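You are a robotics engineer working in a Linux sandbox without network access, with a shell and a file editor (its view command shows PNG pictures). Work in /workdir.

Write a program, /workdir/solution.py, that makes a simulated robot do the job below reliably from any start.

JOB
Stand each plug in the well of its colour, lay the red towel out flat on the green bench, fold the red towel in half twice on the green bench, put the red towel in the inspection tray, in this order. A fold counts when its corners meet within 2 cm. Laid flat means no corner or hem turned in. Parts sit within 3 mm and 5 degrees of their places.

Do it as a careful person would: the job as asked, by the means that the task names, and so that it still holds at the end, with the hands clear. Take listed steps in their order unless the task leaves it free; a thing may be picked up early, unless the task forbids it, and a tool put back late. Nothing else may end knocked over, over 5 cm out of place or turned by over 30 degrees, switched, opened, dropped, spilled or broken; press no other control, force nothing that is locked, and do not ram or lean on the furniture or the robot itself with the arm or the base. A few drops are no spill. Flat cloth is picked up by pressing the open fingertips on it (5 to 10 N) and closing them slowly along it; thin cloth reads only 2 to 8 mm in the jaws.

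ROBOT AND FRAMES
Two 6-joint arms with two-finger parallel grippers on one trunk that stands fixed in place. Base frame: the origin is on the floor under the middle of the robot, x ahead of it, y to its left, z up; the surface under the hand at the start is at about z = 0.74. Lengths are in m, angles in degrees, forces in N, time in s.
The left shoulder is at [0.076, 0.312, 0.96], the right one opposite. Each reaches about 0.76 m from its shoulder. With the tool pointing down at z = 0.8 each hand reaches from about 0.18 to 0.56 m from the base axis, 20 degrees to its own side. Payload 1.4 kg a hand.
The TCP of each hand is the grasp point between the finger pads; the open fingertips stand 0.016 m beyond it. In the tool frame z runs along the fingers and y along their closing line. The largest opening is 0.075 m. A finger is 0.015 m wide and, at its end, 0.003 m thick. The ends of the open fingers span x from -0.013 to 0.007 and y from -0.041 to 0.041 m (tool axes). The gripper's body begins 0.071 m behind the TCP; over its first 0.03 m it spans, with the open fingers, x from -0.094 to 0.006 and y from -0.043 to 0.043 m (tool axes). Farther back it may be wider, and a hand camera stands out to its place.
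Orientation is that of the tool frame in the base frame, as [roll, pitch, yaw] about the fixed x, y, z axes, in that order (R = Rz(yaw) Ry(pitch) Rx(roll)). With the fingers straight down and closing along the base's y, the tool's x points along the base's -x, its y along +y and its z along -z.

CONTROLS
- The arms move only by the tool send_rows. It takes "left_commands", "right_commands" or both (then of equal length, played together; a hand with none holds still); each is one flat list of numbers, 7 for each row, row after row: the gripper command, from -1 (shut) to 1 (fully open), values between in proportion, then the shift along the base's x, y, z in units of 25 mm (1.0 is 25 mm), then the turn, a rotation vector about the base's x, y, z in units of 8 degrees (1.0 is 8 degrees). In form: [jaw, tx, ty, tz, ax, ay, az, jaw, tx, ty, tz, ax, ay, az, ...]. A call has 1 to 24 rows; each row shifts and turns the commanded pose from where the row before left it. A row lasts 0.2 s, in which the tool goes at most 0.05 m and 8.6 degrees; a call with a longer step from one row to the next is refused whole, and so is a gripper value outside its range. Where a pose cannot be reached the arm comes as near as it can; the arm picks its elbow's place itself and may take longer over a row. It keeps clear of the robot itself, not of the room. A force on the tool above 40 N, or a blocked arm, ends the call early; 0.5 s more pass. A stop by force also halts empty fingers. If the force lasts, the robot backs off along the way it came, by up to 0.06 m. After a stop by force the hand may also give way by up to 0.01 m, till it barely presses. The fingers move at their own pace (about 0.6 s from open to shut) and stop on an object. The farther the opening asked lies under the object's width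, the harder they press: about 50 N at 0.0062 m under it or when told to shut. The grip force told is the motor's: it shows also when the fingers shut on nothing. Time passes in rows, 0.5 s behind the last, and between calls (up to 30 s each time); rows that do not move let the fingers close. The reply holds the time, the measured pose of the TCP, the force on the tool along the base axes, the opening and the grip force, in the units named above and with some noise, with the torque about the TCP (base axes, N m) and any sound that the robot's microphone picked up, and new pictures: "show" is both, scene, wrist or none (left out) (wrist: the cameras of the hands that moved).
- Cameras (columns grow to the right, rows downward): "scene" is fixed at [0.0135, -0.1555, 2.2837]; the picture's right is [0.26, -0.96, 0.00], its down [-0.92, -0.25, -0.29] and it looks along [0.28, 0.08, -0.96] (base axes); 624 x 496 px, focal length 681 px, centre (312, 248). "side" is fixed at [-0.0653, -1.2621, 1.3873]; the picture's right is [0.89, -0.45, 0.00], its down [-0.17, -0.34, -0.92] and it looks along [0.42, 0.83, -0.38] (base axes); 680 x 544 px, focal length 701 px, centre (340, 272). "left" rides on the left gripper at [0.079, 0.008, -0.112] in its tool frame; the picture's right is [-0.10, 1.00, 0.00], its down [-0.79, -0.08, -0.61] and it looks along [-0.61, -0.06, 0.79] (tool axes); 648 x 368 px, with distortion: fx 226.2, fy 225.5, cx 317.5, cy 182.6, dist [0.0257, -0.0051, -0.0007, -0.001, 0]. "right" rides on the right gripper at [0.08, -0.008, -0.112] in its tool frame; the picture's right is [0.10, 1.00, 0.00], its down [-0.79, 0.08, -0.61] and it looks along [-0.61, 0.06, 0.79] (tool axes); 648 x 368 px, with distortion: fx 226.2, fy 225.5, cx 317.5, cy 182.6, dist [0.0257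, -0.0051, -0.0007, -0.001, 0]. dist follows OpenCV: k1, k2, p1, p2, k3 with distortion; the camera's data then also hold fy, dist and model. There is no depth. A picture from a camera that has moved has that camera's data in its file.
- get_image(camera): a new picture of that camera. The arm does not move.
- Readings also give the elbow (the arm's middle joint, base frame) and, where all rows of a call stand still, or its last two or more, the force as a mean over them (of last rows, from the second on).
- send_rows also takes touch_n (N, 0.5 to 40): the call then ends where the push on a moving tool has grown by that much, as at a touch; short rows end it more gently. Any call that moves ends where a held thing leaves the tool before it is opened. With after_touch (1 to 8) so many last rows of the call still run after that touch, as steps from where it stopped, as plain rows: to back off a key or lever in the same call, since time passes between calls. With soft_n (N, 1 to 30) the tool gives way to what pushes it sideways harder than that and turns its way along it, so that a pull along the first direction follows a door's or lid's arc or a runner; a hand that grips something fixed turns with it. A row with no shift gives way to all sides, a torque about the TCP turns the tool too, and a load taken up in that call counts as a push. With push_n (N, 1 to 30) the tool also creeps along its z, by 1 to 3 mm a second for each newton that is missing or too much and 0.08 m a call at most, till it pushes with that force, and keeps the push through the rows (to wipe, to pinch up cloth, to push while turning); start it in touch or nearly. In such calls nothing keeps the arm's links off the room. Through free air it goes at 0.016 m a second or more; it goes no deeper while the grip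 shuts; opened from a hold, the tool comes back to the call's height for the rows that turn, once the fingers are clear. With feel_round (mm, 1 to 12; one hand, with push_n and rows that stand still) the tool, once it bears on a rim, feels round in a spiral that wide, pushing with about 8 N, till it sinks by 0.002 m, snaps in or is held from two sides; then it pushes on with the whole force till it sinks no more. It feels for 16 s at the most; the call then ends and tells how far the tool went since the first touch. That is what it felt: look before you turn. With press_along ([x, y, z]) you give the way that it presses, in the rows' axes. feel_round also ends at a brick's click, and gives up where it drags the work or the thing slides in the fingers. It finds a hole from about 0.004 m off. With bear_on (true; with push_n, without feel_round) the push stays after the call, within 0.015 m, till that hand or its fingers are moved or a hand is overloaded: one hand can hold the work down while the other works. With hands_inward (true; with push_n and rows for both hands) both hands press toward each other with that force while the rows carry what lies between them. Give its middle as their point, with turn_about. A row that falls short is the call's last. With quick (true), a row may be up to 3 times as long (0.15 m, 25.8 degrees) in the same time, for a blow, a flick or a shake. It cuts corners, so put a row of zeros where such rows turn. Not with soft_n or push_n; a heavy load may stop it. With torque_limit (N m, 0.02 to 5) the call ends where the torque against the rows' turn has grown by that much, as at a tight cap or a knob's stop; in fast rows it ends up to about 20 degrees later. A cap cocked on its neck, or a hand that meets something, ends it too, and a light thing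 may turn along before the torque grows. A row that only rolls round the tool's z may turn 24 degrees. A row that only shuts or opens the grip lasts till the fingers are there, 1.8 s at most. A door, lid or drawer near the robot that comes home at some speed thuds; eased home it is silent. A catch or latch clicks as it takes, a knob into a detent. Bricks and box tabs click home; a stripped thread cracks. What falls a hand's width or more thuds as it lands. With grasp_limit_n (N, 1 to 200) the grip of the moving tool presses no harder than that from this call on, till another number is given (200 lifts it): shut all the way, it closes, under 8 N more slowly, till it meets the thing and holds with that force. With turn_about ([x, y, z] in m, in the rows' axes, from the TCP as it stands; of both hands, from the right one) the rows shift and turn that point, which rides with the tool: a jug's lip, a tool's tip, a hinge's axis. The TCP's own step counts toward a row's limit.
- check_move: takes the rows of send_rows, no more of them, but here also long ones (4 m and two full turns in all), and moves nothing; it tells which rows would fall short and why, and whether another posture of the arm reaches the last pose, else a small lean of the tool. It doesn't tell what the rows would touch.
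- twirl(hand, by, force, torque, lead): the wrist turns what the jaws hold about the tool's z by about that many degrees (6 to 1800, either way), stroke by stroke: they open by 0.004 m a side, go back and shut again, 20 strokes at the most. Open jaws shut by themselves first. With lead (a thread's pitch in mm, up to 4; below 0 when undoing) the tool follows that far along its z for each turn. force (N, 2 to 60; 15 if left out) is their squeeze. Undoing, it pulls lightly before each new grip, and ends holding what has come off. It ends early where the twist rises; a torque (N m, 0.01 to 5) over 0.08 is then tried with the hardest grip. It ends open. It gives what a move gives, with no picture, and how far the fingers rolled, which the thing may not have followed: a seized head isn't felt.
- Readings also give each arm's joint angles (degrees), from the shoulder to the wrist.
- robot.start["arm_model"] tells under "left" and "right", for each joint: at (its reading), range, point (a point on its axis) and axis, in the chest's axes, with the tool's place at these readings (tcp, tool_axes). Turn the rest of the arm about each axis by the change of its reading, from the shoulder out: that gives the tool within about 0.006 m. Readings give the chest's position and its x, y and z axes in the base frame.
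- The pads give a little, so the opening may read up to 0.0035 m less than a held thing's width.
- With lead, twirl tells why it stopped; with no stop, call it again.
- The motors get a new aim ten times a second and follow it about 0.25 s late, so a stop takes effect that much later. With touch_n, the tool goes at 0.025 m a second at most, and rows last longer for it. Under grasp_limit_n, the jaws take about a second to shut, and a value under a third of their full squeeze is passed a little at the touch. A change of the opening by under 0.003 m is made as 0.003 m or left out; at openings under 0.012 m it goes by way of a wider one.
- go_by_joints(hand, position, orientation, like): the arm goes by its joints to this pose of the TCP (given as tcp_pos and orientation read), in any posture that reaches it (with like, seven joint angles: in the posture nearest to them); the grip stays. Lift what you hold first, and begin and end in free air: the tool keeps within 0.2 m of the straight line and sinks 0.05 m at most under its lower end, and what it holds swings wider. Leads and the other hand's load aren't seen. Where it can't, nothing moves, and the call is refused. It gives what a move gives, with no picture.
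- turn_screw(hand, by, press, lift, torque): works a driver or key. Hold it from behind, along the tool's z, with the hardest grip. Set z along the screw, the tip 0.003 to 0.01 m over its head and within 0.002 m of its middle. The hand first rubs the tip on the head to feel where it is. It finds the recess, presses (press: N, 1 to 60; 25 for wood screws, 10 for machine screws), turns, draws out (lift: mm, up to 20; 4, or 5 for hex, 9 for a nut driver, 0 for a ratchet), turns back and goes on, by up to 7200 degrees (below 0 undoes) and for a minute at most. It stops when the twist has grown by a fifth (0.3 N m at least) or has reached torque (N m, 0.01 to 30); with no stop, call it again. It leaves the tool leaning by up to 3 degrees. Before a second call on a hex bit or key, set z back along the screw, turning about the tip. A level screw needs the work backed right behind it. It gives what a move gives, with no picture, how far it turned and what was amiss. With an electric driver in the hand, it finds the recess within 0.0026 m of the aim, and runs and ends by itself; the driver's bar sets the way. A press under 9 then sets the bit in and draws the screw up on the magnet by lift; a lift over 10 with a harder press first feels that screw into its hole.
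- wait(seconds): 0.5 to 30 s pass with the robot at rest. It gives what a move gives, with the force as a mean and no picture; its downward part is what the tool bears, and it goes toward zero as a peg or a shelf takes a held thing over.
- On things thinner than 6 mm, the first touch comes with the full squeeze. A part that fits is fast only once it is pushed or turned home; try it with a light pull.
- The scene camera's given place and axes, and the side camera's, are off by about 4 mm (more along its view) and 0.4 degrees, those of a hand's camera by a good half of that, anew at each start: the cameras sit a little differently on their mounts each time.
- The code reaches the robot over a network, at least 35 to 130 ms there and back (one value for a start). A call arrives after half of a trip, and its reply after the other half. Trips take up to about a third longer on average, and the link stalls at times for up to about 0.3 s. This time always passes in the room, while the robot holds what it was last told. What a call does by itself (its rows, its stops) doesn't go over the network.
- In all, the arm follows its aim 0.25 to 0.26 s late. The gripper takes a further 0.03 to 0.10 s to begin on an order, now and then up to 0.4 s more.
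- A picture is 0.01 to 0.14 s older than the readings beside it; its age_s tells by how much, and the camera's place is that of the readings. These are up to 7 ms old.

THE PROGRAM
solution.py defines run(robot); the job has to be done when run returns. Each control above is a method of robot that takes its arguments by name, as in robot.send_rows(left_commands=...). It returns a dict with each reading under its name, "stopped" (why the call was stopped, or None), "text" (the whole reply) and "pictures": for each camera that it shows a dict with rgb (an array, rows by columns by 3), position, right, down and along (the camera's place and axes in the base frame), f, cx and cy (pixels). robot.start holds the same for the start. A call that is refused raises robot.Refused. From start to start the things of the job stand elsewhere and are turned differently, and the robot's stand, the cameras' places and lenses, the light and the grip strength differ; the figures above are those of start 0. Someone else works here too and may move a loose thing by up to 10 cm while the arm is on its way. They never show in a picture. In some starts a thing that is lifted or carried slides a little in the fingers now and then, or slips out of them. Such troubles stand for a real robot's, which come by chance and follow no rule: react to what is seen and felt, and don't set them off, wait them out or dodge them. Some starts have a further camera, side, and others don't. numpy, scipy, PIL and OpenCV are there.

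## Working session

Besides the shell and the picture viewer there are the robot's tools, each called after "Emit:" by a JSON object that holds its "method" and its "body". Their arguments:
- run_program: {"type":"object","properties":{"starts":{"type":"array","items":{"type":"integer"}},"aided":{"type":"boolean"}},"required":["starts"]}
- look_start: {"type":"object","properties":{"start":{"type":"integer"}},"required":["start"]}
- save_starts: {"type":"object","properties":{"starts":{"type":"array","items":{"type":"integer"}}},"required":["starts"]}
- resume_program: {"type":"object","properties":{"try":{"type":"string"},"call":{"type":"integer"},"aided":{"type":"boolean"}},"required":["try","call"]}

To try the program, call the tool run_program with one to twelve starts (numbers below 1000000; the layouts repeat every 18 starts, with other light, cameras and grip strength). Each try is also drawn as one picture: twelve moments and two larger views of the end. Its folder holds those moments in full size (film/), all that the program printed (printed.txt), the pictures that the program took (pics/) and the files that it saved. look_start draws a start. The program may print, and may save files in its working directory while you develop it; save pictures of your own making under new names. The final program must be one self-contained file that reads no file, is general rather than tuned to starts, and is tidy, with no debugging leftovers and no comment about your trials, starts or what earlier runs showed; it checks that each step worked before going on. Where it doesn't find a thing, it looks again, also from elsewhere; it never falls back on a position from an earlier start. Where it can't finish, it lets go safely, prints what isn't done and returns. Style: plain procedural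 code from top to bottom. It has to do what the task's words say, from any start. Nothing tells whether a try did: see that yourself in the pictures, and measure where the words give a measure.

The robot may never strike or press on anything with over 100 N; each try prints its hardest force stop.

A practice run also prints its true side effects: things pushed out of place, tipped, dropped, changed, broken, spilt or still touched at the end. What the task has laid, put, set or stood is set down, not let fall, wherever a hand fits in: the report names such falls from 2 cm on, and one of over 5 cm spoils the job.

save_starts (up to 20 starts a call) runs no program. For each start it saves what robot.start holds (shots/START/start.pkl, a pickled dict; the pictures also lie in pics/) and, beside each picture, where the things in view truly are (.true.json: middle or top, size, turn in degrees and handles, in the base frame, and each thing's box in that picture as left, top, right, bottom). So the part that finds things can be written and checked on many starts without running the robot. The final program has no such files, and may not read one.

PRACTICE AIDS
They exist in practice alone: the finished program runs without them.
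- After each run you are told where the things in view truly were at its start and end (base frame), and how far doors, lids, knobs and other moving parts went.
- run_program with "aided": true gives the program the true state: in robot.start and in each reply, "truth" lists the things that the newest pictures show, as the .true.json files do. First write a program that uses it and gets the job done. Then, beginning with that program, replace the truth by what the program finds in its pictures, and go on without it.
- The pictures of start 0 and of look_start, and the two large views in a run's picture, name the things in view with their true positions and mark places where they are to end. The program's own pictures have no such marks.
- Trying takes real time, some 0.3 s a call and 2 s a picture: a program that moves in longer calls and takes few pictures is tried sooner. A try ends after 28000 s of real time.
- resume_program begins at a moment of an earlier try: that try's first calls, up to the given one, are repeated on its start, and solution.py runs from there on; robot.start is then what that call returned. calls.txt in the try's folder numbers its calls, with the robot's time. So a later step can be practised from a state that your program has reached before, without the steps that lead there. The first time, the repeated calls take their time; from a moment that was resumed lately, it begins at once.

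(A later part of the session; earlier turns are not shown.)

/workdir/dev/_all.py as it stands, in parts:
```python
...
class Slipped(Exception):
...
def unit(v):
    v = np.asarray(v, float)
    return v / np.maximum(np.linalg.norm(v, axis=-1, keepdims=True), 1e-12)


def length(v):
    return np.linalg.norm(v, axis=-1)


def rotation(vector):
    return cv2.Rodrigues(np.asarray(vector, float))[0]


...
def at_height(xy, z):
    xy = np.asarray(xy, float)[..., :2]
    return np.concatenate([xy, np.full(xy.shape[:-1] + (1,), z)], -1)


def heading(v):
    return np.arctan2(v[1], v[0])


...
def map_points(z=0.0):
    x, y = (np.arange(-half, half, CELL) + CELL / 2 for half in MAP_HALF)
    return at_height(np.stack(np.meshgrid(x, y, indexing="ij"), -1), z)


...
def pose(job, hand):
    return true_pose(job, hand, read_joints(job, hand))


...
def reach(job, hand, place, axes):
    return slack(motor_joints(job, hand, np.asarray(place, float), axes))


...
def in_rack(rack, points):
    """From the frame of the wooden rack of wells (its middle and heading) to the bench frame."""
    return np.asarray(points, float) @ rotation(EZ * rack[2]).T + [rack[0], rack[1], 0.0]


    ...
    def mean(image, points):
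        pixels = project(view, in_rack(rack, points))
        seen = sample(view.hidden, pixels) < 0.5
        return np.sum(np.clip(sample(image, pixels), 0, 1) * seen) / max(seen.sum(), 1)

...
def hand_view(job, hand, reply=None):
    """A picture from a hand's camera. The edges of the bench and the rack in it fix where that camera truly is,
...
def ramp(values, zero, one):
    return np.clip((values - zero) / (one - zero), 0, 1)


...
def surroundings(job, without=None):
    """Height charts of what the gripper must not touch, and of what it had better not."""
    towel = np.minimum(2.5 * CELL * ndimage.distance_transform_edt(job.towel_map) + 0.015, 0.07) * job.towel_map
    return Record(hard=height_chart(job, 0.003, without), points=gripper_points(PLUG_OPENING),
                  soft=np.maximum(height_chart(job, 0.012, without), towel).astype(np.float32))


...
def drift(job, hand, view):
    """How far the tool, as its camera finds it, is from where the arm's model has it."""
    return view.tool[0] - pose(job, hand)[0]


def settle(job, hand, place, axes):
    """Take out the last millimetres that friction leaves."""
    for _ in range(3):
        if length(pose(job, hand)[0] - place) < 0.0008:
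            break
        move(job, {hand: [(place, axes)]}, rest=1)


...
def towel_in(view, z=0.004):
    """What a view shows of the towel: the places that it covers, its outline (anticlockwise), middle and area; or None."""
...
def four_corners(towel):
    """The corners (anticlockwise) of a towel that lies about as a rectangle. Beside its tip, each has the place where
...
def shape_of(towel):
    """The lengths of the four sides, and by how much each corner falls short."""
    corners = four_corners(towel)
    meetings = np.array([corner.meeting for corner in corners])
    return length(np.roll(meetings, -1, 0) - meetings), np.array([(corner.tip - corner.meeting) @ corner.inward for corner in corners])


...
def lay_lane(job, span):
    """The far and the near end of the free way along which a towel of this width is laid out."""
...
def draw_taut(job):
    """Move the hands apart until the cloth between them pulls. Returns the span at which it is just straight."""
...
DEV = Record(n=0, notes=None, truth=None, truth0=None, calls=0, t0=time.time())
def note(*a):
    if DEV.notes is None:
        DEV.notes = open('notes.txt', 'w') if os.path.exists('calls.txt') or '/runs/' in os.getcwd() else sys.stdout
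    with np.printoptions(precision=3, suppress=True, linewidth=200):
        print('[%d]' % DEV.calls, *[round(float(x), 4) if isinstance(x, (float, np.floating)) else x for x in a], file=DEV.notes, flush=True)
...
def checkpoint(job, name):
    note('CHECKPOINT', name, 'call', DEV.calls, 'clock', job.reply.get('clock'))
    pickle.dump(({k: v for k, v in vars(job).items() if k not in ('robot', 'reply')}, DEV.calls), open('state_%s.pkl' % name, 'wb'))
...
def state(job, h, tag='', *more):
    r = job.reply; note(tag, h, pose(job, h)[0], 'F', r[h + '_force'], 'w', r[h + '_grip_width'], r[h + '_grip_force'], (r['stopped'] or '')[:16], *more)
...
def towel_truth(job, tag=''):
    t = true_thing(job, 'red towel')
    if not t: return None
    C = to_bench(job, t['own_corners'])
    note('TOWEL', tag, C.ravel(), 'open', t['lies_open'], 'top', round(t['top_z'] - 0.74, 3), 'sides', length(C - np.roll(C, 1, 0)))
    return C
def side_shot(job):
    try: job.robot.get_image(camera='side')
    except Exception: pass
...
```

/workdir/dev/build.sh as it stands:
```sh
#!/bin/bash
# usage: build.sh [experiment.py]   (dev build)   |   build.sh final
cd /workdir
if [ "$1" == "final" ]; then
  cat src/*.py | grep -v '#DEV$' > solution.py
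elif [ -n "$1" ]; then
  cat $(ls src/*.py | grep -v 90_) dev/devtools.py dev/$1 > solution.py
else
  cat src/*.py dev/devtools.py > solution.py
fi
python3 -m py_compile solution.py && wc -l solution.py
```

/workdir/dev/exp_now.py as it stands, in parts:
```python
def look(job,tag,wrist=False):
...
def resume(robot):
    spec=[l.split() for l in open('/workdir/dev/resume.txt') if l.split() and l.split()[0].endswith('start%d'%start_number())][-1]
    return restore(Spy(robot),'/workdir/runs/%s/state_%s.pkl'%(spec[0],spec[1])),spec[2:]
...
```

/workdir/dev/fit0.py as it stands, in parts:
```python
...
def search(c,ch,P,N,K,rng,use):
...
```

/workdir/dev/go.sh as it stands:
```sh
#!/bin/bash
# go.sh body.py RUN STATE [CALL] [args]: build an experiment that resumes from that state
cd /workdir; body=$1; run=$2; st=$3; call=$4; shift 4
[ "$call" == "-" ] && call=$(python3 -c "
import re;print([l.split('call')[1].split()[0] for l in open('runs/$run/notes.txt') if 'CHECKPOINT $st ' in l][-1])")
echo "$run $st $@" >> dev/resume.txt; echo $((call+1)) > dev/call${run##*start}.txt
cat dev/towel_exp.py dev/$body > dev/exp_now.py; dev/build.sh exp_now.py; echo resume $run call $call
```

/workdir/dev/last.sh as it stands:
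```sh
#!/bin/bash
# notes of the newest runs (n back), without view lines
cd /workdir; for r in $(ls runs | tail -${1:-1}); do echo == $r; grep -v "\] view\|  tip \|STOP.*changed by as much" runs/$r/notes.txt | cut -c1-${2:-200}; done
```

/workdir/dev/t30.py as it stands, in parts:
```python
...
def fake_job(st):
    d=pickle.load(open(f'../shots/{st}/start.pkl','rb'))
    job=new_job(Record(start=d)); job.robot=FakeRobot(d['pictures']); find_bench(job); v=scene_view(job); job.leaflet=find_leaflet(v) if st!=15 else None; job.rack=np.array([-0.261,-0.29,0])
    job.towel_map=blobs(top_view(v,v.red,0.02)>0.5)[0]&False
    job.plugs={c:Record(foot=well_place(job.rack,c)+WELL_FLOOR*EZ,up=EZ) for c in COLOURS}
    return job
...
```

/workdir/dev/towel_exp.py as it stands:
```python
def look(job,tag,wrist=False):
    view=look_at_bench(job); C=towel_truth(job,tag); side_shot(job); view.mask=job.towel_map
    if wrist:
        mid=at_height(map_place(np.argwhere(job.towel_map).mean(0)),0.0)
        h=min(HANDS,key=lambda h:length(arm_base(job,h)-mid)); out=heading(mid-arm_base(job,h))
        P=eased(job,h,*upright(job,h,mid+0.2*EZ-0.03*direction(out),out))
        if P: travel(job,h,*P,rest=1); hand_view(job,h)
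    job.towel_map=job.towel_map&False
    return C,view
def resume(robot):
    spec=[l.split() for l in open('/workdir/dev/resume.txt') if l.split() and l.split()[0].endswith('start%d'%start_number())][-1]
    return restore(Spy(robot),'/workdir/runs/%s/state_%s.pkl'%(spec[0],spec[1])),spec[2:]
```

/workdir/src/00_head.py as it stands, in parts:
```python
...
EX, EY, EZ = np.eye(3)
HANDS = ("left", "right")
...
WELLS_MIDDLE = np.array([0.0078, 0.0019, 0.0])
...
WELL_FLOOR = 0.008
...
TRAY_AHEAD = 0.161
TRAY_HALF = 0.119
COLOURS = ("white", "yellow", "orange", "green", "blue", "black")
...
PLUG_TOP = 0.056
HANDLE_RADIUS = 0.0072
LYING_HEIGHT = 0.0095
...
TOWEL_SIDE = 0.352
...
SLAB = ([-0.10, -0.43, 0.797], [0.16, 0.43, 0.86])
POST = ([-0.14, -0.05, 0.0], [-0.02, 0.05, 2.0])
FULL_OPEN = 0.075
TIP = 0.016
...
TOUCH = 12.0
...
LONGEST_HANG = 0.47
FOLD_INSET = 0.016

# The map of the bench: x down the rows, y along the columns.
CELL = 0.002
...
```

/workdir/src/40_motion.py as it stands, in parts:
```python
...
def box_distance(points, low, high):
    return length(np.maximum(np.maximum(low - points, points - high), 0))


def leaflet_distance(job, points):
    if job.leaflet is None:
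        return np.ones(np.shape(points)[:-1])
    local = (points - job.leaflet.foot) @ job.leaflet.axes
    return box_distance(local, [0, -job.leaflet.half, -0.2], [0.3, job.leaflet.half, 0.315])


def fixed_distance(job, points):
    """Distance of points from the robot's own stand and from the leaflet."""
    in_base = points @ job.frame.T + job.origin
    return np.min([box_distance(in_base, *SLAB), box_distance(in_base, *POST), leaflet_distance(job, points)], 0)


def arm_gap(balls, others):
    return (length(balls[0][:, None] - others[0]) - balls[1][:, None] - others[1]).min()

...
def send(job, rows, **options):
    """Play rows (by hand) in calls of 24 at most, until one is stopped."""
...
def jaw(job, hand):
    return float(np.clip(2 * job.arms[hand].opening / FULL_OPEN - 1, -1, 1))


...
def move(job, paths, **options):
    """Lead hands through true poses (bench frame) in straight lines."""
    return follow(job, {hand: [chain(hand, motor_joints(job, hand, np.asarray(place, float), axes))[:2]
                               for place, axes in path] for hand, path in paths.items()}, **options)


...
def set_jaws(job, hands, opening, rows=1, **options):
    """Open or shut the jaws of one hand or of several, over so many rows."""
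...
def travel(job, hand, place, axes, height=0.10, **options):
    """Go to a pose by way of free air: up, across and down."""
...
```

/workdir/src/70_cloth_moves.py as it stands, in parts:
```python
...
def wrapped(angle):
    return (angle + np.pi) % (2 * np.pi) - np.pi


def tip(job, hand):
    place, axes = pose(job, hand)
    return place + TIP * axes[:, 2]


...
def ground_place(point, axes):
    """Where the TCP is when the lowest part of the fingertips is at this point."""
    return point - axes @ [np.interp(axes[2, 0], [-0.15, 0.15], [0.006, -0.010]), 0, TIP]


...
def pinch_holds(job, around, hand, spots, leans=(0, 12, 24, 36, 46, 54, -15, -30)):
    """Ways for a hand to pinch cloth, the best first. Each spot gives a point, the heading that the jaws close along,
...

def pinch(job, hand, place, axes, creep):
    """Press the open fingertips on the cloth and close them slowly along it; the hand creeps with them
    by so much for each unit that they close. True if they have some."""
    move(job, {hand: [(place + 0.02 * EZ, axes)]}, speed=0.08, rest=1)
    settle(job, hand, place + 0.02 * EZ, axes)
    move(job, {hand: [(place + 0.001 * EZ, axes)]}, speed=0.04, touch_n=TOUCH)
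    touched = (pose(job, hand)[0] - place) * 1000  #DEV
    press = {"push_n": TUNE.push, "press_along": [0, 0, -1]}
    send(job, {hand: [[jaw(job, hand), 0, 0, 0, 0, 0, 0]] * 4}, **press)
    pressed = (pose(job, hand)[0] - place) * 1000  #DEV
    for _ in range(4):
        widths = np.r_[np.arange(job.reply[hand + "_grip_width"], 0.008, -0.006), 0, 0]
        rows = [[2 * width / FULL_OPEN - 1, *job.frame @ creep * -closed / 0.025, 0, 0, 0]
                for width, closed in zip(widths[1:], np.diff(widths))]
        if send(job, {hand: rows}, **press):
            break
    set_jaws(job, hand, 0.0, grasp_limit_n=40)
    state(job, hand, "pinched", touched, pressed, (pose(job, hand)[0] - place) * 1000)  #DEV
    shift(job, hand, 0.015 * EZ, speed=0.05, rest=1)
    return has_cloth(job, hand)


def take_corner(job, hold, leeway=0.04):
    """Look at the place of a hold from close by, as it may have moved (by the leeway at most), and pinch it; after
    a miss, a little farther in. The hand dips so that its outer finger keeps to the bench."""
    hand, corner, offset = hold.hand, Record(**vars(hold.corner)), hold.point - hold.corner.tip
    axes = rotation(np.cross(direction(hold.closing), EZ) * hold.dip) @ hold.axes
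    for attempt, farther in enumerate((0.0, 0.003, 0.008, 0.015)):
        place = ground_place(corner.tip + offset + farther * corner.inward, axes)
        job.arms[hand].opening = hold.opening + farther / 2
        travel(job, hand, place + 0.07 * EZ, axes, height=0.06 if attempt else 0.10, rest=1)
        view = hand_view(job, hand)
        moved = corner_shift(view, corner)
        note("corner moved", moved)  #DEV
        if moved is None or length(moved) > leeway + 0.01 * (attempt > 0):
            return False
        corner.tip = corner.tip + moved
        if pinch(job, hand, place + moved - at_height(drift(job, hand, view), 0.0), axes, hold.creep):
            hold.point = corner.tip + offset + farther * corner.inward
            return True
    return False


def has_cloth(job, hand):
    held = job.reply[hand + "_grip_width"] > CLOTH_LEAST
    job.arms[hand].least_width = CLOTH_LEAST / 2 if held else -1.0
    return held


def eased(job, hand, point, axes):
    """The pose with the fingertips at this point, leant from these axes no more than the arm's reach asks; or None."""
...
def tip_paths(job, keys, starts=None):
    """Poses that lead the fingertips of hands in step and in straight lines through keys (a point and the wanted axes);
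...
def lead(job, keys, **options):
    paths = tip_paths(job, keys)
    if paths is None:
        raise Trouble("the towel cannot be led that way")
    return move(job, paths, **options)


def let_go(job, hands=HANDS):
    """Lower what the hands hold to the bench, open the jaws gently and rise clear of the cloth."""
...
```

```bash
cd /workdir; ls -l --time-style=full-iso runs/027*/ runs/028*/ | grep "solution\|film.png\|state_begin" | cut -c30-; dev/last.sh 2 220; python3 dev/tw.py 2 side,scene 7 220; cp dev/a.png dev/b.png;  python3 dev/tw.py 1 side,scene 7 220
```

```text
5050 1970-01-01 00:00:00.000000000 +0000 film.png
0707 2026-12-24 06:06:07.330515005 +0000 solution.py
8004 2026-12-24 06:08:47.980730796 +0000 state_begin.pkl
5903 1970-01-01 00:00:00.000000000 +0000 film.png
0707 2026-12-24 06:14:26.317196857 +0000 solution.py
8004 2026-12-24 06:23:49.448768818 +0000 state_begin.pkl
== 027_start6
[557] TOWEL begin [-0.092  0.242  0.005 -0.107  0.227  0.01  -0.096 -0.113  0.001 -0.079 -0.11   0.001] open 0.51 top 0.017 sides [0.352 0.022 0.34  0.017]
[558] SHAPE begin 0.497 [354.673 172.682 352.929 177.31 ] [10.92   8.564  1.922  5.361] meet [-0.076 -0.112 -0.088  0.242 -0.26   0.236 -0.253 -0.116] pair gaps [ 21.794 355.045 352.263 340.297 338.281  17.263]
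[558] CHECKPOINT begin call 558 clock 920.8
[559] TEST -0.11 0.035 0.03 8
[567] pinched left [-0.124  0.176  0.018] F [0.6, 0.5, 8.5] w 0.0 22.4  [1.427 0.763 3.788] [0.837 0.668 2.264] [-0.947  1.776  2.222]
[568] STOP stopped in row 3 (left hand): the held thing left the tool; the commanded pose is now the measured one
[570] TOWEL  [-0.088  0.233  0.001 -0.102  0.229  0.007 -0.095 -0.111  0.001 -0.078 -0.107  0.001] open 0.51 top 0.017 sides [0.34  0.016 0.34  0.017]
[574] TEST -0.04 0.035 0.07 8
[579] pinched left [-0.122  0.102  0.018] F [1.7, -1.8, 10.4] w 0.0042 34.3  [-0.029 -1.008  2.382] [-0.225 -0.904  1.874] [-1.724 -2.203  1.977]
[582] TOWEL  [-0.057  0.193  0.001 -0.073  0.193  0.007 -0.075 -0.081  0.001 -0.054 -0.066  0.001] open 0.45 top 0.052 sides [0.259 0.017 0.274 0.026]
[588] TEST 0.04 0.035 0.05 20
[595] pinched right [-0.121  0.023  0.015] F [0.1, -1.2, 20.2] w 0.0027 34.5  [0.516 0.136 2.201] [-0.082 -0.066 -0.323] [-3.278 -0.575 -0.679]
[598] TOWEL  [-0.063  0.225  0.001 -0.081  0.228  0.006 -0.05  -0.052  0.001 -0.035 -0.022  0.006] open 0.45 top 0.049 sides [0.249 0.019 0.282 0.034]
[602] TEST 0.11 0.035 0.05 4
[610] pinched right [-0.117 -0.047  0.018] F [-1.3, -0.4, 5.7] w 0.0039 34.7  [-0.244  0.371  3.393] [-0.717  0.074  1.889] [-2.199 -0.741  2.011]
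[613] TOWEL  [-0.064  0.227  0.001 -0.083  0.23   0.007 -0.072 -0.076  0.027 -0.058 -0.078  0.023] open 0.44 top 0.052 sides [0.306 0.02  0.307 0.015]
[617] TEST 0 0.1 0.07 14
[625] pinched right [-0.189  0.06   0.016] F [1.9, -0.4, 16.3] w 0.0036 34.3  [-0.61  -0.938  1.753] [-1.499 -1.04   0.432] [-5.096 -1.165  0.483]
[628] TOWEL  [-0.074  0.215  0.001 -0.092  0.216  0.007 -0.069 -0.064  0.001 -0.048 -0.055  0.001] open 0.41 top 0.055 sides [0.271 0.019 0.281 0.023]
[634] TOWEL layers [-0.071  0.225  0.001 -0.09   0.226  0.006 -0.062 -0.07   0.001 -0.042 -0.062  0.001] open 0.43 top 0.034 sides [0.288 0.02  0.297 0.022]
[635] SHAPE layers 0.423 [293.611 177.843 313.82  169.17 ] [ 5.099  5.697 10.046  2.494] meet [-0.046 -0.065 -0.077  0.227 -0.255  0.227 -0.214 -0.084] pair gaps [ 19.672 295.137 288.461 297.363 292.015  21.541]
[635] CHECKPOINT layers call 635 clock 1050.1
== 028_start5
[323] TOWEL begin [-0.292 -0.004  0.003  0.    -0.008  0.001 -0.003  0.348  0.008 -0.308  0.337  0.021] open 0.9 top 0.021 sides [0.342 0.292 0.356 0.305]
[324] SHAPE begin 0.895 [346.255 313.516 349.01  324.007] [3.59  2.973 3.895 4.709] meet [-0.324  0.343 -0.315 -0.004 -0.001 -0.006 -0.     0.343] pair gaps [292.034 455.467 341.849 356.081 462.914 305.475]
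[324] CHECKPOINT begin call 324 clock 545.0
[324] PLAN 3.9155 [('left', array([-0.009,  0.306,  0.   ]), 0, 24), ('right', array([-0.009,  0.032,  0.   ]), 0, 24)]
[327] corner moved [0.005 0.005 0.   ]
[334] pinched left [0.006 0.308 0.017] F [-4.5, 1.3, 8.9] w 0.0019 34.3  [ 1.367 -0.394  5.186] [ 5.372 -1.608 -0.043] [10.451 -2.045 -0.373]
[338] corner moved [0.018 0.023 0.   ]
[346] pinched right [0.018 0.058 0.016] F [-0.3, 2.0, 10.3] w 0.0019 35.2  [0.858 0.764 3.417] [ 5.404  1.405 -0.835] [ 9.317  3.84  -1.13 ]
[352]   taut 2 0.2647 [5.469 6.83 ]
[353] TOWEL hanging [0.058 0.034 0.038 0.092 0.054 0.365 0.086 0.316 0.357 0.057 0.359 0.056] open 0.1 top 0.384 sides [0.325 0.329 0.262 0.305]
[356] TOWEL laid [-0.06   0.044  0.001 -0.301  0.058  0.002 -0.306  0.334  0.006 -0.106  0.392  0.001] open 0.79 top 0.021 sides [0.351 0.241 0.276 0.208]
[356]   tips [-0.307  0.315  0.006] [-0.307  0.057  0.01 ]
[362] TOWEL hem1 [-0.06   0.044  0.001 -0.297  0.052  0.002 -0.319  0.349  0.007 -0.105  0.392  0.001] open 0.81 top 0.026 sides [0.351 0.237 0.298 0.218]
[363] SHAPE hem1 0.799 [350.421 280.218 339.031 297.797] [ 5.627  5.809  4.136 17.67 ] meet [-0.03   0.048 -0.076  0.395 -0.353  0.352 -0.325  0.014] pair gaps [237.137 400.177 350.897 297.856 390.468 218.36 ]
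[363] CHECKPOINT hem1 call 363 clock 614.4
[363] PLAN 2.5537 [('left', array([-0.081,  0.357,  0.   ]), 8, 12), ('right', array([-0.045,  0.085,  0.   ]), 8, 24)]
[366] corner moved [0.001 0.004 0.   ]
[374] pinched left [-0.077  0.363  0.018] F [-1.2, 0.0, 8.7] w 0.0 16.6  [1.011 0.471 4.117] [0.044 0.588 0.747] [0.239 1.983 0.97 ]
[378] corner moved [ 0.    -0.001  0.   ]
[384] pinched left [-0.077  0.356  0.018] F [-3.6, 1.0, 8.7] w 0.0 26.1  [ 0.47  -0.066  1.793] [ 0.078 -0.061  0.999] [ 1.269 -0.653  0.711]
[385] STOP stopped in row 3 (left hand): the held thing left the tool; the commanded pose is now the measured one
[388] corner moved [-0.    0.01  0.  ]
[394] pinched left [-0.08   0.363  0.018] F [1.4, -0.1, 8.0] w 0.0034 36.4  [0.553 0.512 2.306] [0.37  0.316 0.512] [0.954 0.317 1.318]
[398] corner moved [0.013 0.026 0.   ]
[406] pinched right [-0.024  0.113  0.016] F [-0.8, -0.4, 10.5] w 0.0015 34.8  [ 0.621 -0.519  4.377] [ 4.179  0.204 -0.255] [ 8.402  2.628 -0.735]
[412]   taut 2 0.2681 [4.712 4.389]
[413] TOWEL hanging [0.093 0.037 0.352 0.016 0.031 0.076 0.029 0.356 0.078 0.085 0.3   0.351] open 0.12 top 0.388 sides [0.263 0.287 0.325 0.284]
[416] TOWEL laid [-0.289  0.068  0.006 -0.102  0.028  0.001 -0.124  0.378  0.001 -0.305  0.311  0.002] open 0.71 top 0.028 sides [0.244 0.191 0.351 0.193]
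[416]   tips [-0.308  0.319  0.01 ] [-0.31   0.055  0.01 ]
[422] TOWEL hem2 [-0.29   0.063  0.002 -0.106  0.029  0.001 -0.124  0.378  0.001 -0.301  0.318  0.002] open 0.71 top 0.028 sides [0.255 0.187 0.349 0.187]
[423] SHAPE hem2 0.702 [353.023 241.996 346.241 257.761] [9.622 6.04  9.59  8.021] meet [-0.075  0.027 -0.095  0.379 -0.336  0.369 -0.333  0.023] pair gaps [187.118 356.065 255.237 349.464 348.636 186.896]
[423] CHECKPOINT hem2 call 423 clock 707.6
9
11
```

View /workdir/dev/a.png

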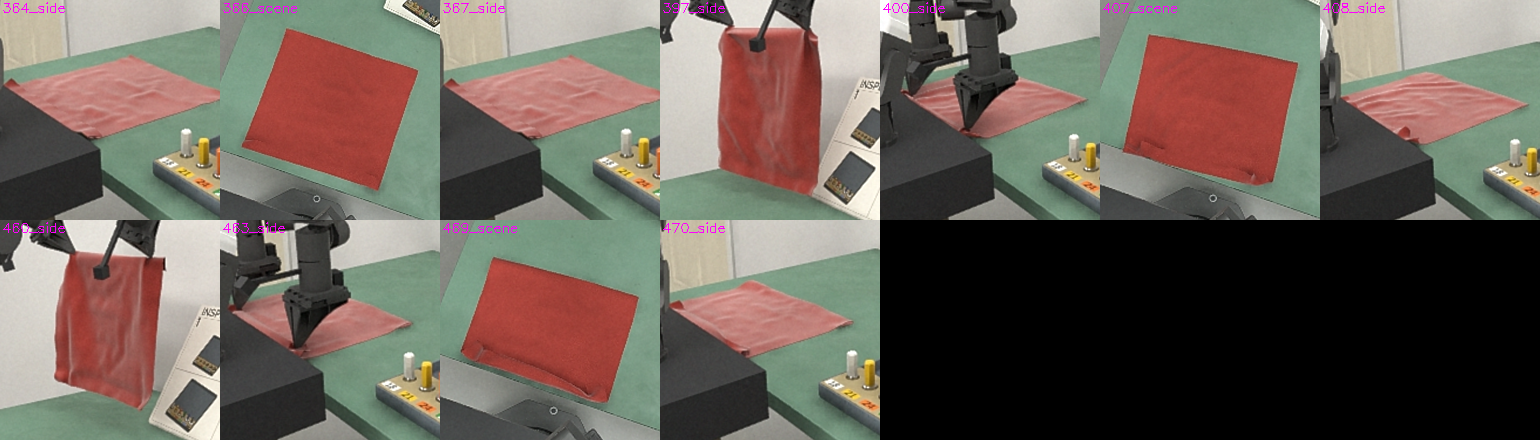

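View /workdir/dev/b.png

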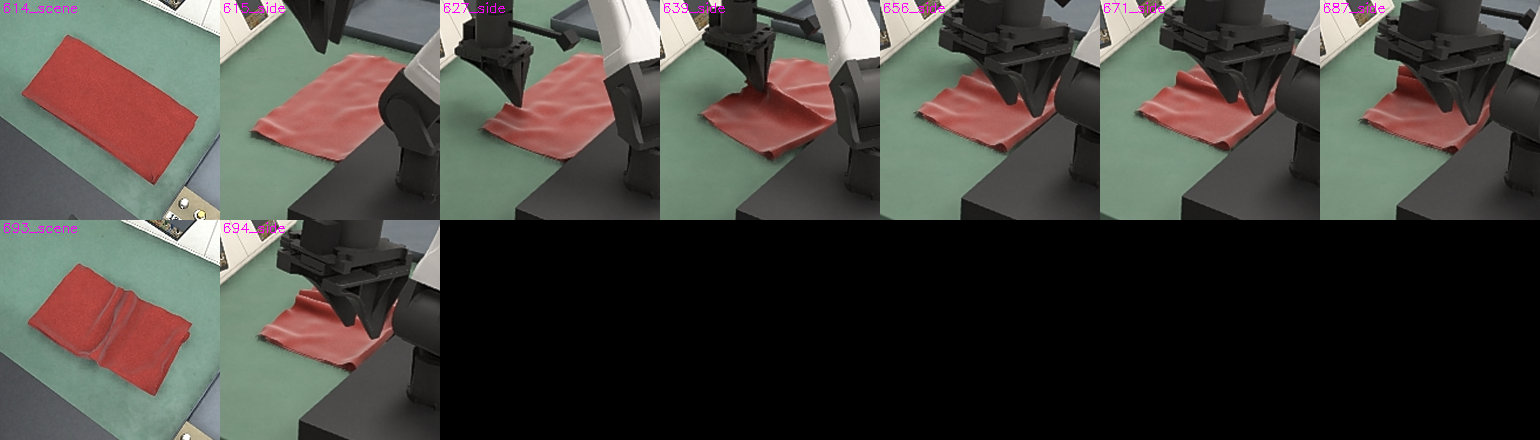

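```bash
cd /workdir; cat > dev/t39.py <<'E'
import re,glob,sys,numpy as np
np.set_printoptions(suppress=True,precision=0,linewidth=200)
num=lambda s:np.array([float(x) for x in re.findall(r'-?\d+\.\d*(?:e-?\d+)?',s)])
for f in sorted(glob.glob('/workdir/runs/%s*/notes.txt'%sys.argv[1])):
    L=open(f).read().split('\n'); W={}; hang=None
    for i,l in enumerate(L):
        if 'pinched' in l: W[l.split()[2]]=1000*float(re.search(r' w (\S+)',l).group(1))
        if 'TOWEL hanging' in l: hang=num(l.split('[')[2])[:12].reshape(4,3); top=float(re.search(r'top (\S+)',l).group(1))
        if '  tips ' in l:
            T=num(l.split('tips')[1])[:6].reshape(2,3)
            nx=[m for m in L[i+1:] if ' TOWEL ' in m or 'pinched' in m]
            if not nx or 'TOWEL look' not in nx[0] and 'TOWEL end' not in nx[0]: continue
            C=num(nx[0].split('[')[2])[:12].reshape(4,3); op=re.search(r'open (\S+)',nx[0]).group(1)
            out=[]
            for t,s,h in zip(T,(1,-1),('left','right')):
                k=np.argmin(np.linalg.norm((C-t)[:,:2],axis=1)); c=C[k]; out+=['| w%.1f hangz %3.0f'%(W[h],1000*(hang[k,2]-0.384)),1000*np.r_[(c-t)[:2]*[-1,s],c[2]]]
            print(f.split('/')[-2][9:],op,'span',round(np.linalg.norm(T[0]-T[1]),3),'low',np.sort(hang[:,2])[:2]*1000,*out)
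E
python3 dev/t39.py '02[0-2]'
```

```text
14 0.98 span 0.328 low [24. 34.] | w1.7 hangz -20 [35. -8. -4.] | w1.7 hangz -26 [ 8.  9. 19.]
1 0.79 span 0.329 low [41. 67.] | w1.5 hangz -18 [-14.  -6.   4.] | w2.4 hangz -32 [-12.   7.   3.]
1 0.71 span 0.322 low [51. 60.] | w2.1 hangz -35 [19.  4.  1.] | w1.5 hangz -58 [-4. 23.  6.]
1 0.75 span 0.326 low [53. 77.] | w2.1 hangz -24 [-9. -6.  9.] | w2.4 hangz -36 [-8. 27.  3.]
11 0.87 span 0.335 low [36. 59.] | w2.0 hangz  -3 [-22.  14.   8.] | w2.0 hangz  -9 [-8. -8. 16.]
11 0.85 span 0.337 low [40. 69.] | w2.3 hangz -12 [-23.   3.  10.] | w1.6 hangz -15 [-19.   5.   7.]
11 0.87 span 0.342 low [55. 69.] | w2.3 hangz -36 [-20. -12.  10.] | w2.0 hangz -30 [-18.  13.   9.]
12 0.47 span 0.243 low [1. 5.] | w1.9 hangz -88 [-18. -11.  15.] | w2.3 hangz -84 [ 15. -37.  36.]
12 0.74 span 0.286 low [21. 48.] | w1.7 hangz -54 [-5. 41. 24.] | w2.3 hangz -51 [ 2. -7.  2.]
12 0.77 span 0.328 low [21. 71.] | w1.7 hangz -30 [14.  1. 14.] | w1.7 hangz -40 [-12. -47.   2.]
17 0.51 span 0.447 low [139. 205.] | w1.6 hangz -32 [ 9. 53.  3.] | w1.6 hangz -99 [ 35. -11.   3.]
17 0.85 span 0.3 low [ 4. 32.] | w2.0 hangz -41 [-5.  6. 20.] | w2.2 hangz -43 [-16.  24.   2.]
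17 0.84 span 0.351 low [56. 96.] | w1.6 hangz -22 [-11. -19.  10.] | w2.5 hangz -10 [-21.   9.   8.]
2 0.89 span 0.34 low [46. 84.] | w1.5 hangz   1 [ 5.  1. 20.] | w2.0 hangz   2 [-15.  -4.   8.]
2 0.88 span 0.336 low [29. 41.] | w1.5 hangz -14 [10. 10. 32.] | w1.8 hangz -11 [ -1. -20.  11.]
2 0.91 span 0.335 low [27. 36.] | w1.8 hangz -12 [ 1. -1. 23.] | w1.8 hangz -15 [-10.  -4.  26.]
4 0.74 span 0.295 low [ 1. 19.] | w2.0 hangz -56 [ 25. -14.  40.] | w1.5 hangz -64 [-15.  10.   8.]
4 0.77 span 0.311 low [ 1. 25.] | w1.9 hangz -44 [33. 18. 15.] | w1.7 hangz -67 [ -2. -12.  10.]
4 0.86 span 0.305 low [17. 20.] | w2.6 hangz -45 [-0. -8.  1.] | w1.9 hangz -45 [31. -3. 14.]
5 0.9 span 0.336 low [25. 40.] | w1.0 hangz -17 [ -0. -16.  21.] | w1.9 hangz -26 [-17.  21.   3.]
5 0.91 span 0.336 low [56. 56.] | w1.9 hangz -19 [16. -4. 14.] | w2.4 hangz -16 [-6. 16.  2.]
5 0.92 span 0.326 low [47. 49.] | w2.4 hangz -16 [-11.  11.  14.] | w2.4 hangz -28 [-7. 11.  3.]
6 0.8 span 0.308 low [55. 55.] | w2.1 hangz -41 [-42.  35.   3.] | w2.4 hangz -67 [-31.   4.   3.]
6 0.98 span 0.332 low [40. 41.] | w2.4 hangz  -5 [39. -3.  5.] | w1.8 hangz -12 [20. -1. 15.]
7 0.86 span 0.341 low [40. 45.] | w2.0 hangz -30 [-17.  -5.   6.] | w2.2 hangz -68 [-10. -15.   2.]
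7 0.85 span 0.357 low [ 84. 104.] | w2.5 hangz   8 [ 6. 12. 14.] | w2.2 hangz -17 [-26. -28.  18.]
7 0.91 span 0.33 low [23. 38.] | w1.7 hangz -25 [-2. 10. 11.] | w1.7 hangz -22 [-5. -5. 18.]
8 0.82 span 0.299 low [24. 53.] | w1.9 hangz -49 [-42.  20.   4.] | w2.2 hangz -89 [-40.  15.   6.]
8 0.83 span 0.334 low [ 60. 117.] | w2.2 hangz  -8 [-13.   0.   4.] | w3.0 hangz -50 [-42.  12.   2.]
8 0.91 span 0.304 low [27. 35.] | w2.2 hangz -30 [-9.  9.  8.] | w2.2 hangz -37 [-1. 19.  5.]
```

```bash
cd /workdir; python3 - <<'E'
p='/workdir/src/70_cloth_moves.py'; s=open(p).read()
a=s.index("def pinch(job, hand"); b=s.index("def take_corner")
s=s[:a]+'''def press(job, poses, push):
    """Bring the fingertips of one hand or of both from close above to these poses, and press them down."""
    above = {hand: [(place + 0.02 * EZ, axes)] for hand, (place, axes) in poses.items()}
    move(job, above, speed=0.08, rest=1)
    for hand in poses:
        settle(job, hand, *above[hand][0])
    move(job, {hand: [(place + 0.001 * EZ, axes)] for hand, (place, axes) in poses.items()}, speed=0.04, touch_n=TOUCH)
    send(job, {hand: [[jaw(job, hand), 0, 0, 0, 0, 0, 0]] * 4 for hand in poses}, push_n=push, press_along=[0, 0, -1])


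def pinch(job, poses, push, creep=np.zeros(3)):
    """Press the open fingertips on the cloth and close them slowly along it; the hand creeps with them
    by so much for each unit that they close. True if each hand has some."""
    press(job, poses, push)
    pressed = {hand: (pose(job, hand)[0] - poses[hand][0]) * 1000 for hand in poses}  #DEV
    for _ in range(4):
        widths = np.r_[np.arange(max(job.reply[hand + "_grip_width"] for hand in poses), 0.008, -0.006), 0, 0]
        rows = [[2 * width / FULL_OPEN - 1, *job.frame @ creep * -closed / 0.025, 0, 0, 0]
                for width, closed in zip(widths[1:], np.diff(widths))]
        if send(job, {hand: rows for hand in poses}, push_n=push, press_along=[0, 0, -1]):
            break
    set_jaws(job, list(poses), 0.0, grasp_limit_n=40)
    [state(job, hand, "pinched", pressed[hand], (pose(job, hand)[0] - poses[hand][0]) * 1000) for hand in poses]  #DEV
    move(job, {hand: [(pose(job, hand)[0] + 0.015 * EZ, pose(job, hand)[1])] for hand in poses}, speed=0.05, rest=1)
    return all([has_cloth(job, hand) for hand in poses])


'''+s[b:]
s=s.replace("if pinch(job, hand, place + moved - at_height(drift(job, hand, view), 0.0), axes, hold.creep):","if pinch(job, {hand: (place + moved - at_height(drift(job, hand, view), 0.0), axes)}, 8, hold.creep):")
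open(p,'w').write(s)
p='/workdir/src/40_motion.py'; s=open(p).read()
s=s.replace('''def fixed_distance(job, points):
    """Distance of points from the robot's own stand and from the leaflet."""
    in_base = points @ job.frame.T + job.origin
    return np.min([box_distance(in_base, *SLAB), box_distance(in_base, *POST), leaflet_distance(job, points)], 0)
''','''def fixed_distance(job, points):
    """Distance of points from the robot's own stand, from the leaflet and from the row of plugs once it is complete."""
    in_base = points @ job.frame.T + job.origin
    distances = [box_distance(in_base, *SLAB), box_distance(in_base, *POST), leaflet_distance(job, points)]
    if len(job.seated) == len(COLOURS):
        distances.append(box_distance((points - in_rack(job.rack, WELLS_MIDDLE)) @ rotation(EZ * job.rack[2]), *PLUG_ROW))
    return np.min(distances, 0)
''')
open(p,'w').write(s)
p='/workdir/src/00_head.py'; s=open(p).read()
s=s.replace("HANDLE_RADIUS =","PLUG_ROW = ([-0.012, -0.112, 0.0], [0.012, 0.112, WELL_FLOOR + PLUG_TOP])\nHANDLE_RADIUS =").replace("FOLD_INSET = 0.016\n","")
open(p,'w').write(s)
E
cat > src/76_fold.py <<'E'


# ---------------------------------------------------------------- folding the towel

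TUNE = Record(push=5, shift1=0.006, shift2=0.008, open1=0.060, open2=0.070, inset=0.014, deep=0.030, rise=0.085)


def side_middles(towel):
    corners = four_corners(towel)
    return [Record(tip=(a.meeting + b.meeting) / 2, inward=unit(np.cross(EZ, b.meeting - a.meeting)), span=length(b.meeting - a.meeting))
            for a, b in zip(corners, corners[1:] + corners[:1])]


def pleat_holds(job, around, hand, point, closing, opening):
    """Ways to pinch up a pleat across a line through a point, with all leans that will do."""
    spot = Record(point=point, closing=heading(closing), opening=opening, cost=0.0)
    return [hold for lean in (0, 12, 24, 36, 46, 54, -15, -30) for hold in pinch_holds(job, around, hand, [spot], [lean])]


def carry_keys(holds, way, stops, span=0.0):
    """Keys that lift a pleat to the first stop's height, turn it square to a way, and lead its middle through the stops."""
    turned = rotation(EZ * wrapped(2 * (heading(way) - holds[0].closing)) / 2)
    middle = np.mean([hold.point for hold in holds], 0)
    return {hold.hand: [(at_height(hold.point, 0.04), hold.axes), (at_height(hold.point, stops[0][2]), hold.axes)]
            + [(stop + turned @ unit(hold.point - middle) * span / 2, turned @ hold.axes) for stop in stops] for hold in holds}


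def fold_stops(way, end, pleat):
    """The way of a ridge from which the towel hangs in half: it is drawn along the bench as it comes down."""
    depth, total = (TOWEL_SIDE - pleat) / 2, 0.25
    stops = ((0.0, depth + 0.04), (0.0, depth + 0.015), (0.05, depth - 0.015), (total - 0.04, 0.04), (total, 0.022), (total, 0.010))
    return [at_height(end + (gone - total) * way, z) for gone, z in stops]


def best_carry(job, choices, way, routes):
    """The best plan from choices of holds and from routes (lists of stops), each of which is worse than the one before."""
    plans = []
    for holds, (rank, stops) in itertools.product(choices, enumerate(routes)):
        keys = carry_keys(holds, way, stops, length(holds[0].point - holds[-1].point))
        strain = sum(ramp(reach(job, hand, point - TIP * axes[:, 2], axes), 6, -30) for hand in keys for point, axes in keys[hand][1::2])
        plans.append(Record(cost=sum(hold.cost for hold in holds) + rank + 6 * strain, holds=holds, way=way, stops=stops, keys=keys))
    return next((plan for plan in sorted(plans, key=lambda plan: plan.cost)[:40] if tip_paths(
        job, plan.keys, {hold.hand: (ground_place(hold.point, hold.axes), hold.axes) for hold in plan.holds})), None)


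def plan_first_fold(job, towel):
    """Both hands lift the towel at the middles of its left and its right side, and lay it down toward the robot."""
    around, near = surroundings(job), lay_lane(job, TOWEL_SIDE)[1]
    sides = sorted(side_middles(towel), key=lambda side: side.inward[1])[::3]
    ahead = unit(np.cross(sides[0].tip - sides[1].tip, EZ))
    choices = itertools.product(*(pleat_holds(job, around, hand, side.tip + TUNE.inset * side.inward + TUNE.shift1 * ahead, ahead, TUNE.open1)
                                  for hand, side in zip(HANDS, sides)))
    return best_carry(job, choices, -EX, [fold_stops(-EX, near + more * EX, TUNE.open1) for more in (0.04, 0.02, 0.06)])


def plan_second_fold(job, towel):
    """One hand lifts the half towel at its middle, and lays it down toward the tray."""
    around, entry = surroundings(job), in_rack(job.rack, [TRAY_AHEAD, TRAY_HALF + 0.07, 0.0])
    sides = sorted(side_middles(towel), key=lambda side: side.inward[1])[::3]
    along = unit(sides[0].tip - sides[1].tip)
    choices = [[hold] for hand in HANDS
               for hold in pleat_holds(job, around, hand, (sides[0].tip + sides[1].tip) / 2 + TUNE.shift2 * along, along, TUNE.open2)]
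    return best_carry(job, choices, -EY, [fold_stops(-EY, entry + more, TUNE.open2) for more in
                                          np.array([[0, 0, 0], [-0.04, 0, 0], [-0.04, 0.06, 0], [-0.08, 0, 0], [-0.08, 0.12, 0]])])


def plan_tray(job, towel):
    """One hand takes the folded edge that faces the tray, and draws the towel in over the rim."""
    around, side = surroundings(job), max(side_middles(towel), key=lambda side: side.inward[1])
    way, depth = rotation(EZ * job.rack[2]) @ -EY, 2 * (towel.middle - side.tip) @ side.inward
    end = in_rack(job.rack, [TRAY_AHEAD, 0.0, 0.0]) + (depth / 2 - TUNE.deep) * way
    stops = [at_height(end - back * way, z) for back, z in ((0.22, TUNE.rise), (0.10, TUNE.rise), (0.03, 0.045), (0.0, 0.028), (0.0, 0.018))]
    choices = [[hold] for hand in HANDS for hold in pleat_holds(job, around, hand, side.tip + (TUNE.deep - 0.022) * side.inward, side.inward, 0.044)]
    for hold, in choices:
        hold.creep = 0.5 * side.inward
    return best_carry(job, choices, way, [stops])


def carry(job, plan, least_width):
    """Pinch the pleat of a plan and, if it is thick enough to be all the layers, lead it through the plan's stops."""
    poses = {}
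    for hold in plan.holds:
        place = ground_place(hold.point, hold.axes)
        job.arms[hold.hand].opening = hold.opening
        travel(job, hold.hand, place + 0.06 * EZ, hold.axes, rest=1)
        poses[hold.hand] = place - at_height(drift(job, hold.hand, hand_view(job, hold.hand)), 0.0), hold.axes
    if not pinch(job, poses, TUNE.push, getattr(plan.holds[0], "creep", np.zeros(3))):
        return False
    if min(job.reply[hand + "_grip_width"] for hand in poses) < least_width:
        note("THIN")  #DEV
    for hold in plan.holds:
        hold.point = tip(job, hold.hand)
    lead(job, {hand: keys[:2] for hand, keys in carry_keys(plan.holds, plan.way, plan.stops).items()}, speed=0.08, rest=1)
    keys = carry_keys(plan.holds, plan.way, plan.stops, draw_taut(job) if len(poses) == 2 else 0.0)
    lead(job, {hand: keys[hand][2:3] for hand in keys}, speed=0.08, rest=5)
    side_shot(job); towel_truth(job, "hanging")  #DEV
    lead(job, {hand: keys[hand][3:] for hand in keys}, speed=0.08, rest=1)
    side_shot(job); towel_truth(job, "laid")  #DEV
    return True
E
cat > dev/t37.py <<'E'
from t30 import *
import time,sys
def fake_towel(lo,hi):
    P=map_points().reshape(-1,3); P=P[np.all((P[:,:2]>lo)&(P[:,:2]<hi),1)]; O=P[~np.all((P[:,:2]>lo+0.002)&(P[:,:2]<hi-0.002),1)]
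    return Record(points=P,outline=O,middle=P.mean(0),area=len(P)*CELL**2)
def show(job,p):
    if not p: return None
    out=[round(float(p.cost),1),p.stops[-1][:2]]; K=p.keys
    for h in p.holds:
        E=[eased(job,h.hand,*k) for k in K[h.hand]]
        out.append('%s (%.2f,%.2f) yaw %d leans %s'%(h.hand[0],*h.point[:2],np.degrees(wrapped(h.yaw)),[int(np.degrees(np.arccos(min(1,-e[1][2,2])))) for e in E[::2]+E[-1:]]))
    return out
if __name__=='__main__':
  for st in map(int,sys.argv[1:]):
    job=fake_job(st); job.seated=set(COLOURS); far,near=lay_lane(job,0.332); L=0.352; lo=np.array([near[0]-0.012,near[1]-L/2]); T=fake_towel(lo,lo+L); t=time.time()
    p=plan_first_fold(job,T); print(st,'F1',show(job,p),round(time.time()-t,1)); t=time.time()
    lo=p.stops[-1][:2]-[0.015,L/2]; p=plan_second_fold(job,fake_towel(lo,lo+[L/2,L])); print('    F2',show(job,p),round(time.time()-t,1))
    if p: lo=p.stops[-1][:2]-[L/4,0.015]; print('    TR',show(job,plan_tray(job,fake_towel(lo,lo+[L/2,L/2]))))
E
grep -n "def ramp" -A3 src/*.py; grep -n "def new_job" -A8 src/*.py; cd dev; python3 t37.py 0 2 4 6 7 8 14 17
```

```text
src/55_handles.py:5:def ramp(values, zero, one):
src/55_handles.py-6-    return np.clip((values - zero) / (one - zero), 0, 1)
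src/55_handles.py-7-
src/55_handles.py-8-
src/50_calibrate.py:196:def new_job(robot):
src/50_calibrate.py-197-    return Record(robot=robot, reply=robot.start, origin=BENCH_Z * EZ, frame=np.eye(3), scene=None, rack=None,
src/50_calibrate.py-198-                  leaflet=None, plugs={}, seated=set(), confirmed=set(), tries=dict.fromkeys(COLOURS, 0), towel_map=None,
src/50_calibrate.py-199-                  arms={hand: new_arm(robot.start, hand) for hand in HANDS})
0 F1 [2.0, array([-0.275,  0.06 ]), 'l (-0.15,0.21) yaw 90 leans [0, 4, 0, 0, 0]', 'r (-0.15,-0.11) yaw 90 leans [11, 19, 11, 11, 11]'] 0.6
    F2 [2.8, array([-0.14 , -0.041]), 'l (-0.20,0.07) yaw 0 leans [11, 11, 11, 14, 11]'] 0.4
    TR [0.2, array([-0.1  , -0.348]), 'r (-0.14,-0.05) yaw 0 leans [0, 0, 0, 0, 0]']
2 F1 [2.3, array([-0.275,  0.128]), 'l (-0.15,0.29) yaw -89 leans [11, 16, 11, 11, 11]', 'r (-0.15,-0.03) yaw 90 leans [11, 16, 11, 11, 11]'] 0.6
    F2 [1.1, array([-0.1  , -0.101]), 'r (-0.20,0.14) yaw 0 leans [11, 22, 11, 11, 11]'] 0.4
    TR [0.0, array([-0.1  , -0.348]), 'r (-0.10,-0.11) yaw 0 leans [0, 0, 0, 0, 0]']
4 F1 [4.2, array([-0.295,  0.185]), 'l (-0.15,0.35) yaw 90 leans [14, 21, 14, 14, 14]', 'r (-0.15,0.02) yaw -90 leans [14, 18, 14, 14, 14]'] 0.7
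    F2 [1.8, array([-0.14 , -0.101]), 'r (-0.22,0.19) yaw 0 leans [11, 19, 11, 11, 11]'] 0.4
    TR [0.5, array([-0.1  , -0.348]), 'r (-0.14,-0.11) yaw 0 leans [11, 11, 11, 11, 11]']
6 F1 [1.6, array([-0.24 ,  0.076]), 'l (-0.11,0.24) yaw -89 leans [0, 7, 0, 0, 0]', 'r (-0.11,-0.09) yaw 90 leans [0, 11, 0, 0, 0]'] 0.6
    F2 [1.2, array([-0.1  , -0.101]), 'r (-0.17,0.08) yaw 0 leans [11, 21, 11, 11, 11]'] 0.4
    TR [0.1, array([-0.1  , -0.348]), 'r (-0.10,-0.11) yaw 0 leans [0, 0, 0, 0, 0]']
7 F1 [11.5, array([-0.295,  0.06 ]), 'l (-0.15,0.21) yaw -90 leans [0, 11, 0, 0, 0]', 'r (-0.15,-0.11) yaw 90 leans [24, 38, 29, 24, 24]'] 0.5
    F2 [0.6, array([-0.1  , -0.101]), 'l (-0.22,0.07) yaw 0 leans [11, 11, 11, 15, 15]'] 0.4
    TR [2.2, array([-0.1  , -0.348]), 'r (-0.10,-0.11) yaw 0 leans [24, 24, 24, 24, 24]']
8 F1 [4.8, array([-0.295,  0.085]), 'l (-0.15,0.25) yaw 90 leans [14, 21, 14, 14, 14]', 'r (-0.15,-0.08) yaw -90 leans [14, 21, 14, 30, 37]'] 0.8
    F2 [3.3, array([-0.14 , -0.101]), 'r (-0.22,0.09) yaw 0 leans [24, 30, 24, 24, 24]'] 0.4
    TR [0.1, array([-0.1  , -0.348]), 'r (-0.14,-0.11) yaw 0 leans [0, 4, 4, 4, 4]']
14 F1 [7.5, array([-0.295,  0.06 ]), 'l (-0.15,0.21) yaw 90 leans [0, 7, 0, 0, 0]', 'r (-0.15,-0.11) yaw 90 leans [36, 41, 36, 36, 28]'] 0.5
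    F2 [0.1, array([-0.1  , -0.101]), 'l (-0.22,0.07) yaw 0 leans [0, 0, 0, 0, 0]'] 0.4
    TR [2.3, array([-0.1  , -0.348]), 'r (-0.10,-0.11) yaw 0 leans [24, 24, 24, 24, 24]']
17 F1 [14.1, array([-0.275,  0.127]), 'l (-0.15,0.29) yaw 90 leans [0, 27, 15, 0, 0]', 'r (-0.15,-0.04) yaw -89 leans [0, 27, 15, 0, 0]'] 0.7
    F2 [4.6, array([-0.1  , -0.101]), 'r (-0.20,0.13) yaw 0 leans [36, 42, 36, 36, 36]'] 0.4
    TR [0.5, array([-0.1  , -0.348]), 'r (-0.10,-0.11) yaw 0 leans [11, 15, 15, 15, 15]']
```

```bash
cd /workdir; cat > dev/t8_body.py <<'E'
def report(job,tag,wrist=False):
    C,view=look(job,tag,wrist); T=towel_in(view); s,g=shape_of(T)
    note('SHAPE',tag,round(T.area/TOWEL_SIDE**2,3),s*1000,g*1000,'meet',np.array([c.meeting[:2] for c in four_corners(T)]).ravel(),'pair gaps',np.array([length(a-b) for a,b in itertools.combinations(C,2)])*1000)
    checkpoint(job,tag); return T
def tell(p): note('PLAN',p.cost,[(h.hand,h.point,round(np.degrees(wrapped(h.yaw))),round(np.degrees(np.arccos(min(1,-h.axes[2,2]))))) for h in p.holds])
def run(robot):
    job,args=resume(robot)
    T=report(job,'begin')
    for a in args:
        if '=' in a: setattr(TUNE,a.split('=')[0],float(a.split('=')[1])); continue
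        try:
            if a=='f1': p=plan_first_fold(job,T); tell(p); carry(job,p,0.001)
            if a=='f2': p=plan_second_fold(job,T); tell(p); carry(job,p,0.0033)
            if a=='tray': p=plan_tray(job,T); tell(p); carry(job,p,0.0033)
        except (Slipped,Trouble) as e: note('SLIPPED',repr(e))
        let_go(job); T=report(job,a,a!='f1')
E
dev/go.sh t8_body.py 022_start6 s2 490 f1 f2 tray
```

```text
2172 solution.py
resume 022_start6 call 490
```

Emit:
{"method": "resume_program", "body": {"try": "022_start6", "call": 490, "aided": true}}

```text
start 6: the program ran to its end; ended at 960 s after 83 calls; force stops 0; side effects: none; picture: runs/029_start6/film.png
truly, at the start (base frame, m): white setting plug middle [0.675, 0.288, 0.768], turned 141.0 degrees; yellow setting plug middle [0.437, 0.335, 0.768], turned -81.0 degrees; orange setting plug middle [0.41, 0.199, 0.768], turned 144.0 degrees; green setting plug middle [0.507, 0.178, 0.768], turned -54.0 degrees; blue setting plug middle [0.511, 0.254, 0.768], turned 129.0 degrees; black setting plug middle [0.321, 0.242, 0.768], turned -107.0 degrees; red towel middle [0.301, 0.063, 0.758], its own corners [[0.324, 0.057, 0.741], [0.392, -0.026, 0.754], [0.227, 0.094, 0.744], [0.22, 0.181, 0.744]], 23% lying open; green bench top [0.498, -0.08, 0.74], turned -90.0 degrees; inspection tray top [0.397, -0.37, 0.744], turned -90.0 degrees; inspection tray middle [0.358, -0.37, 0.752], turned -90.0 degrees; inspection leaflet middle [0.692, -0.062, 0.873], turned -81.0 degrees
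truly, at the end (base frame, m): orange setting plug middle [0.244, -0.348, 0.776], turned 30.0 degrees; blue setting plug middle [0.244, -0.428, 0.776], turned 74.0 degrees; black setting plug middle [0.244, -0.468, 0.776], turned 58.0 degrees; red towel middle [0.394, -0.355, 0.754], its own corners [[0.469, -0.289, 0.77], [0.467, -0.292, 0.752], [0.469, -0.289, 0.778], [0.475, -0.292, 0.745]], 23% lying open; green bench top [0.498, -0.08, 0.74], turned -90.0 degrees; inspection tray top [0.397, -0.37, 0.744], turned -90.0 degrees; inspection tray middle [0.358, -0.37, 0.752], turned -90.0 degrees
```

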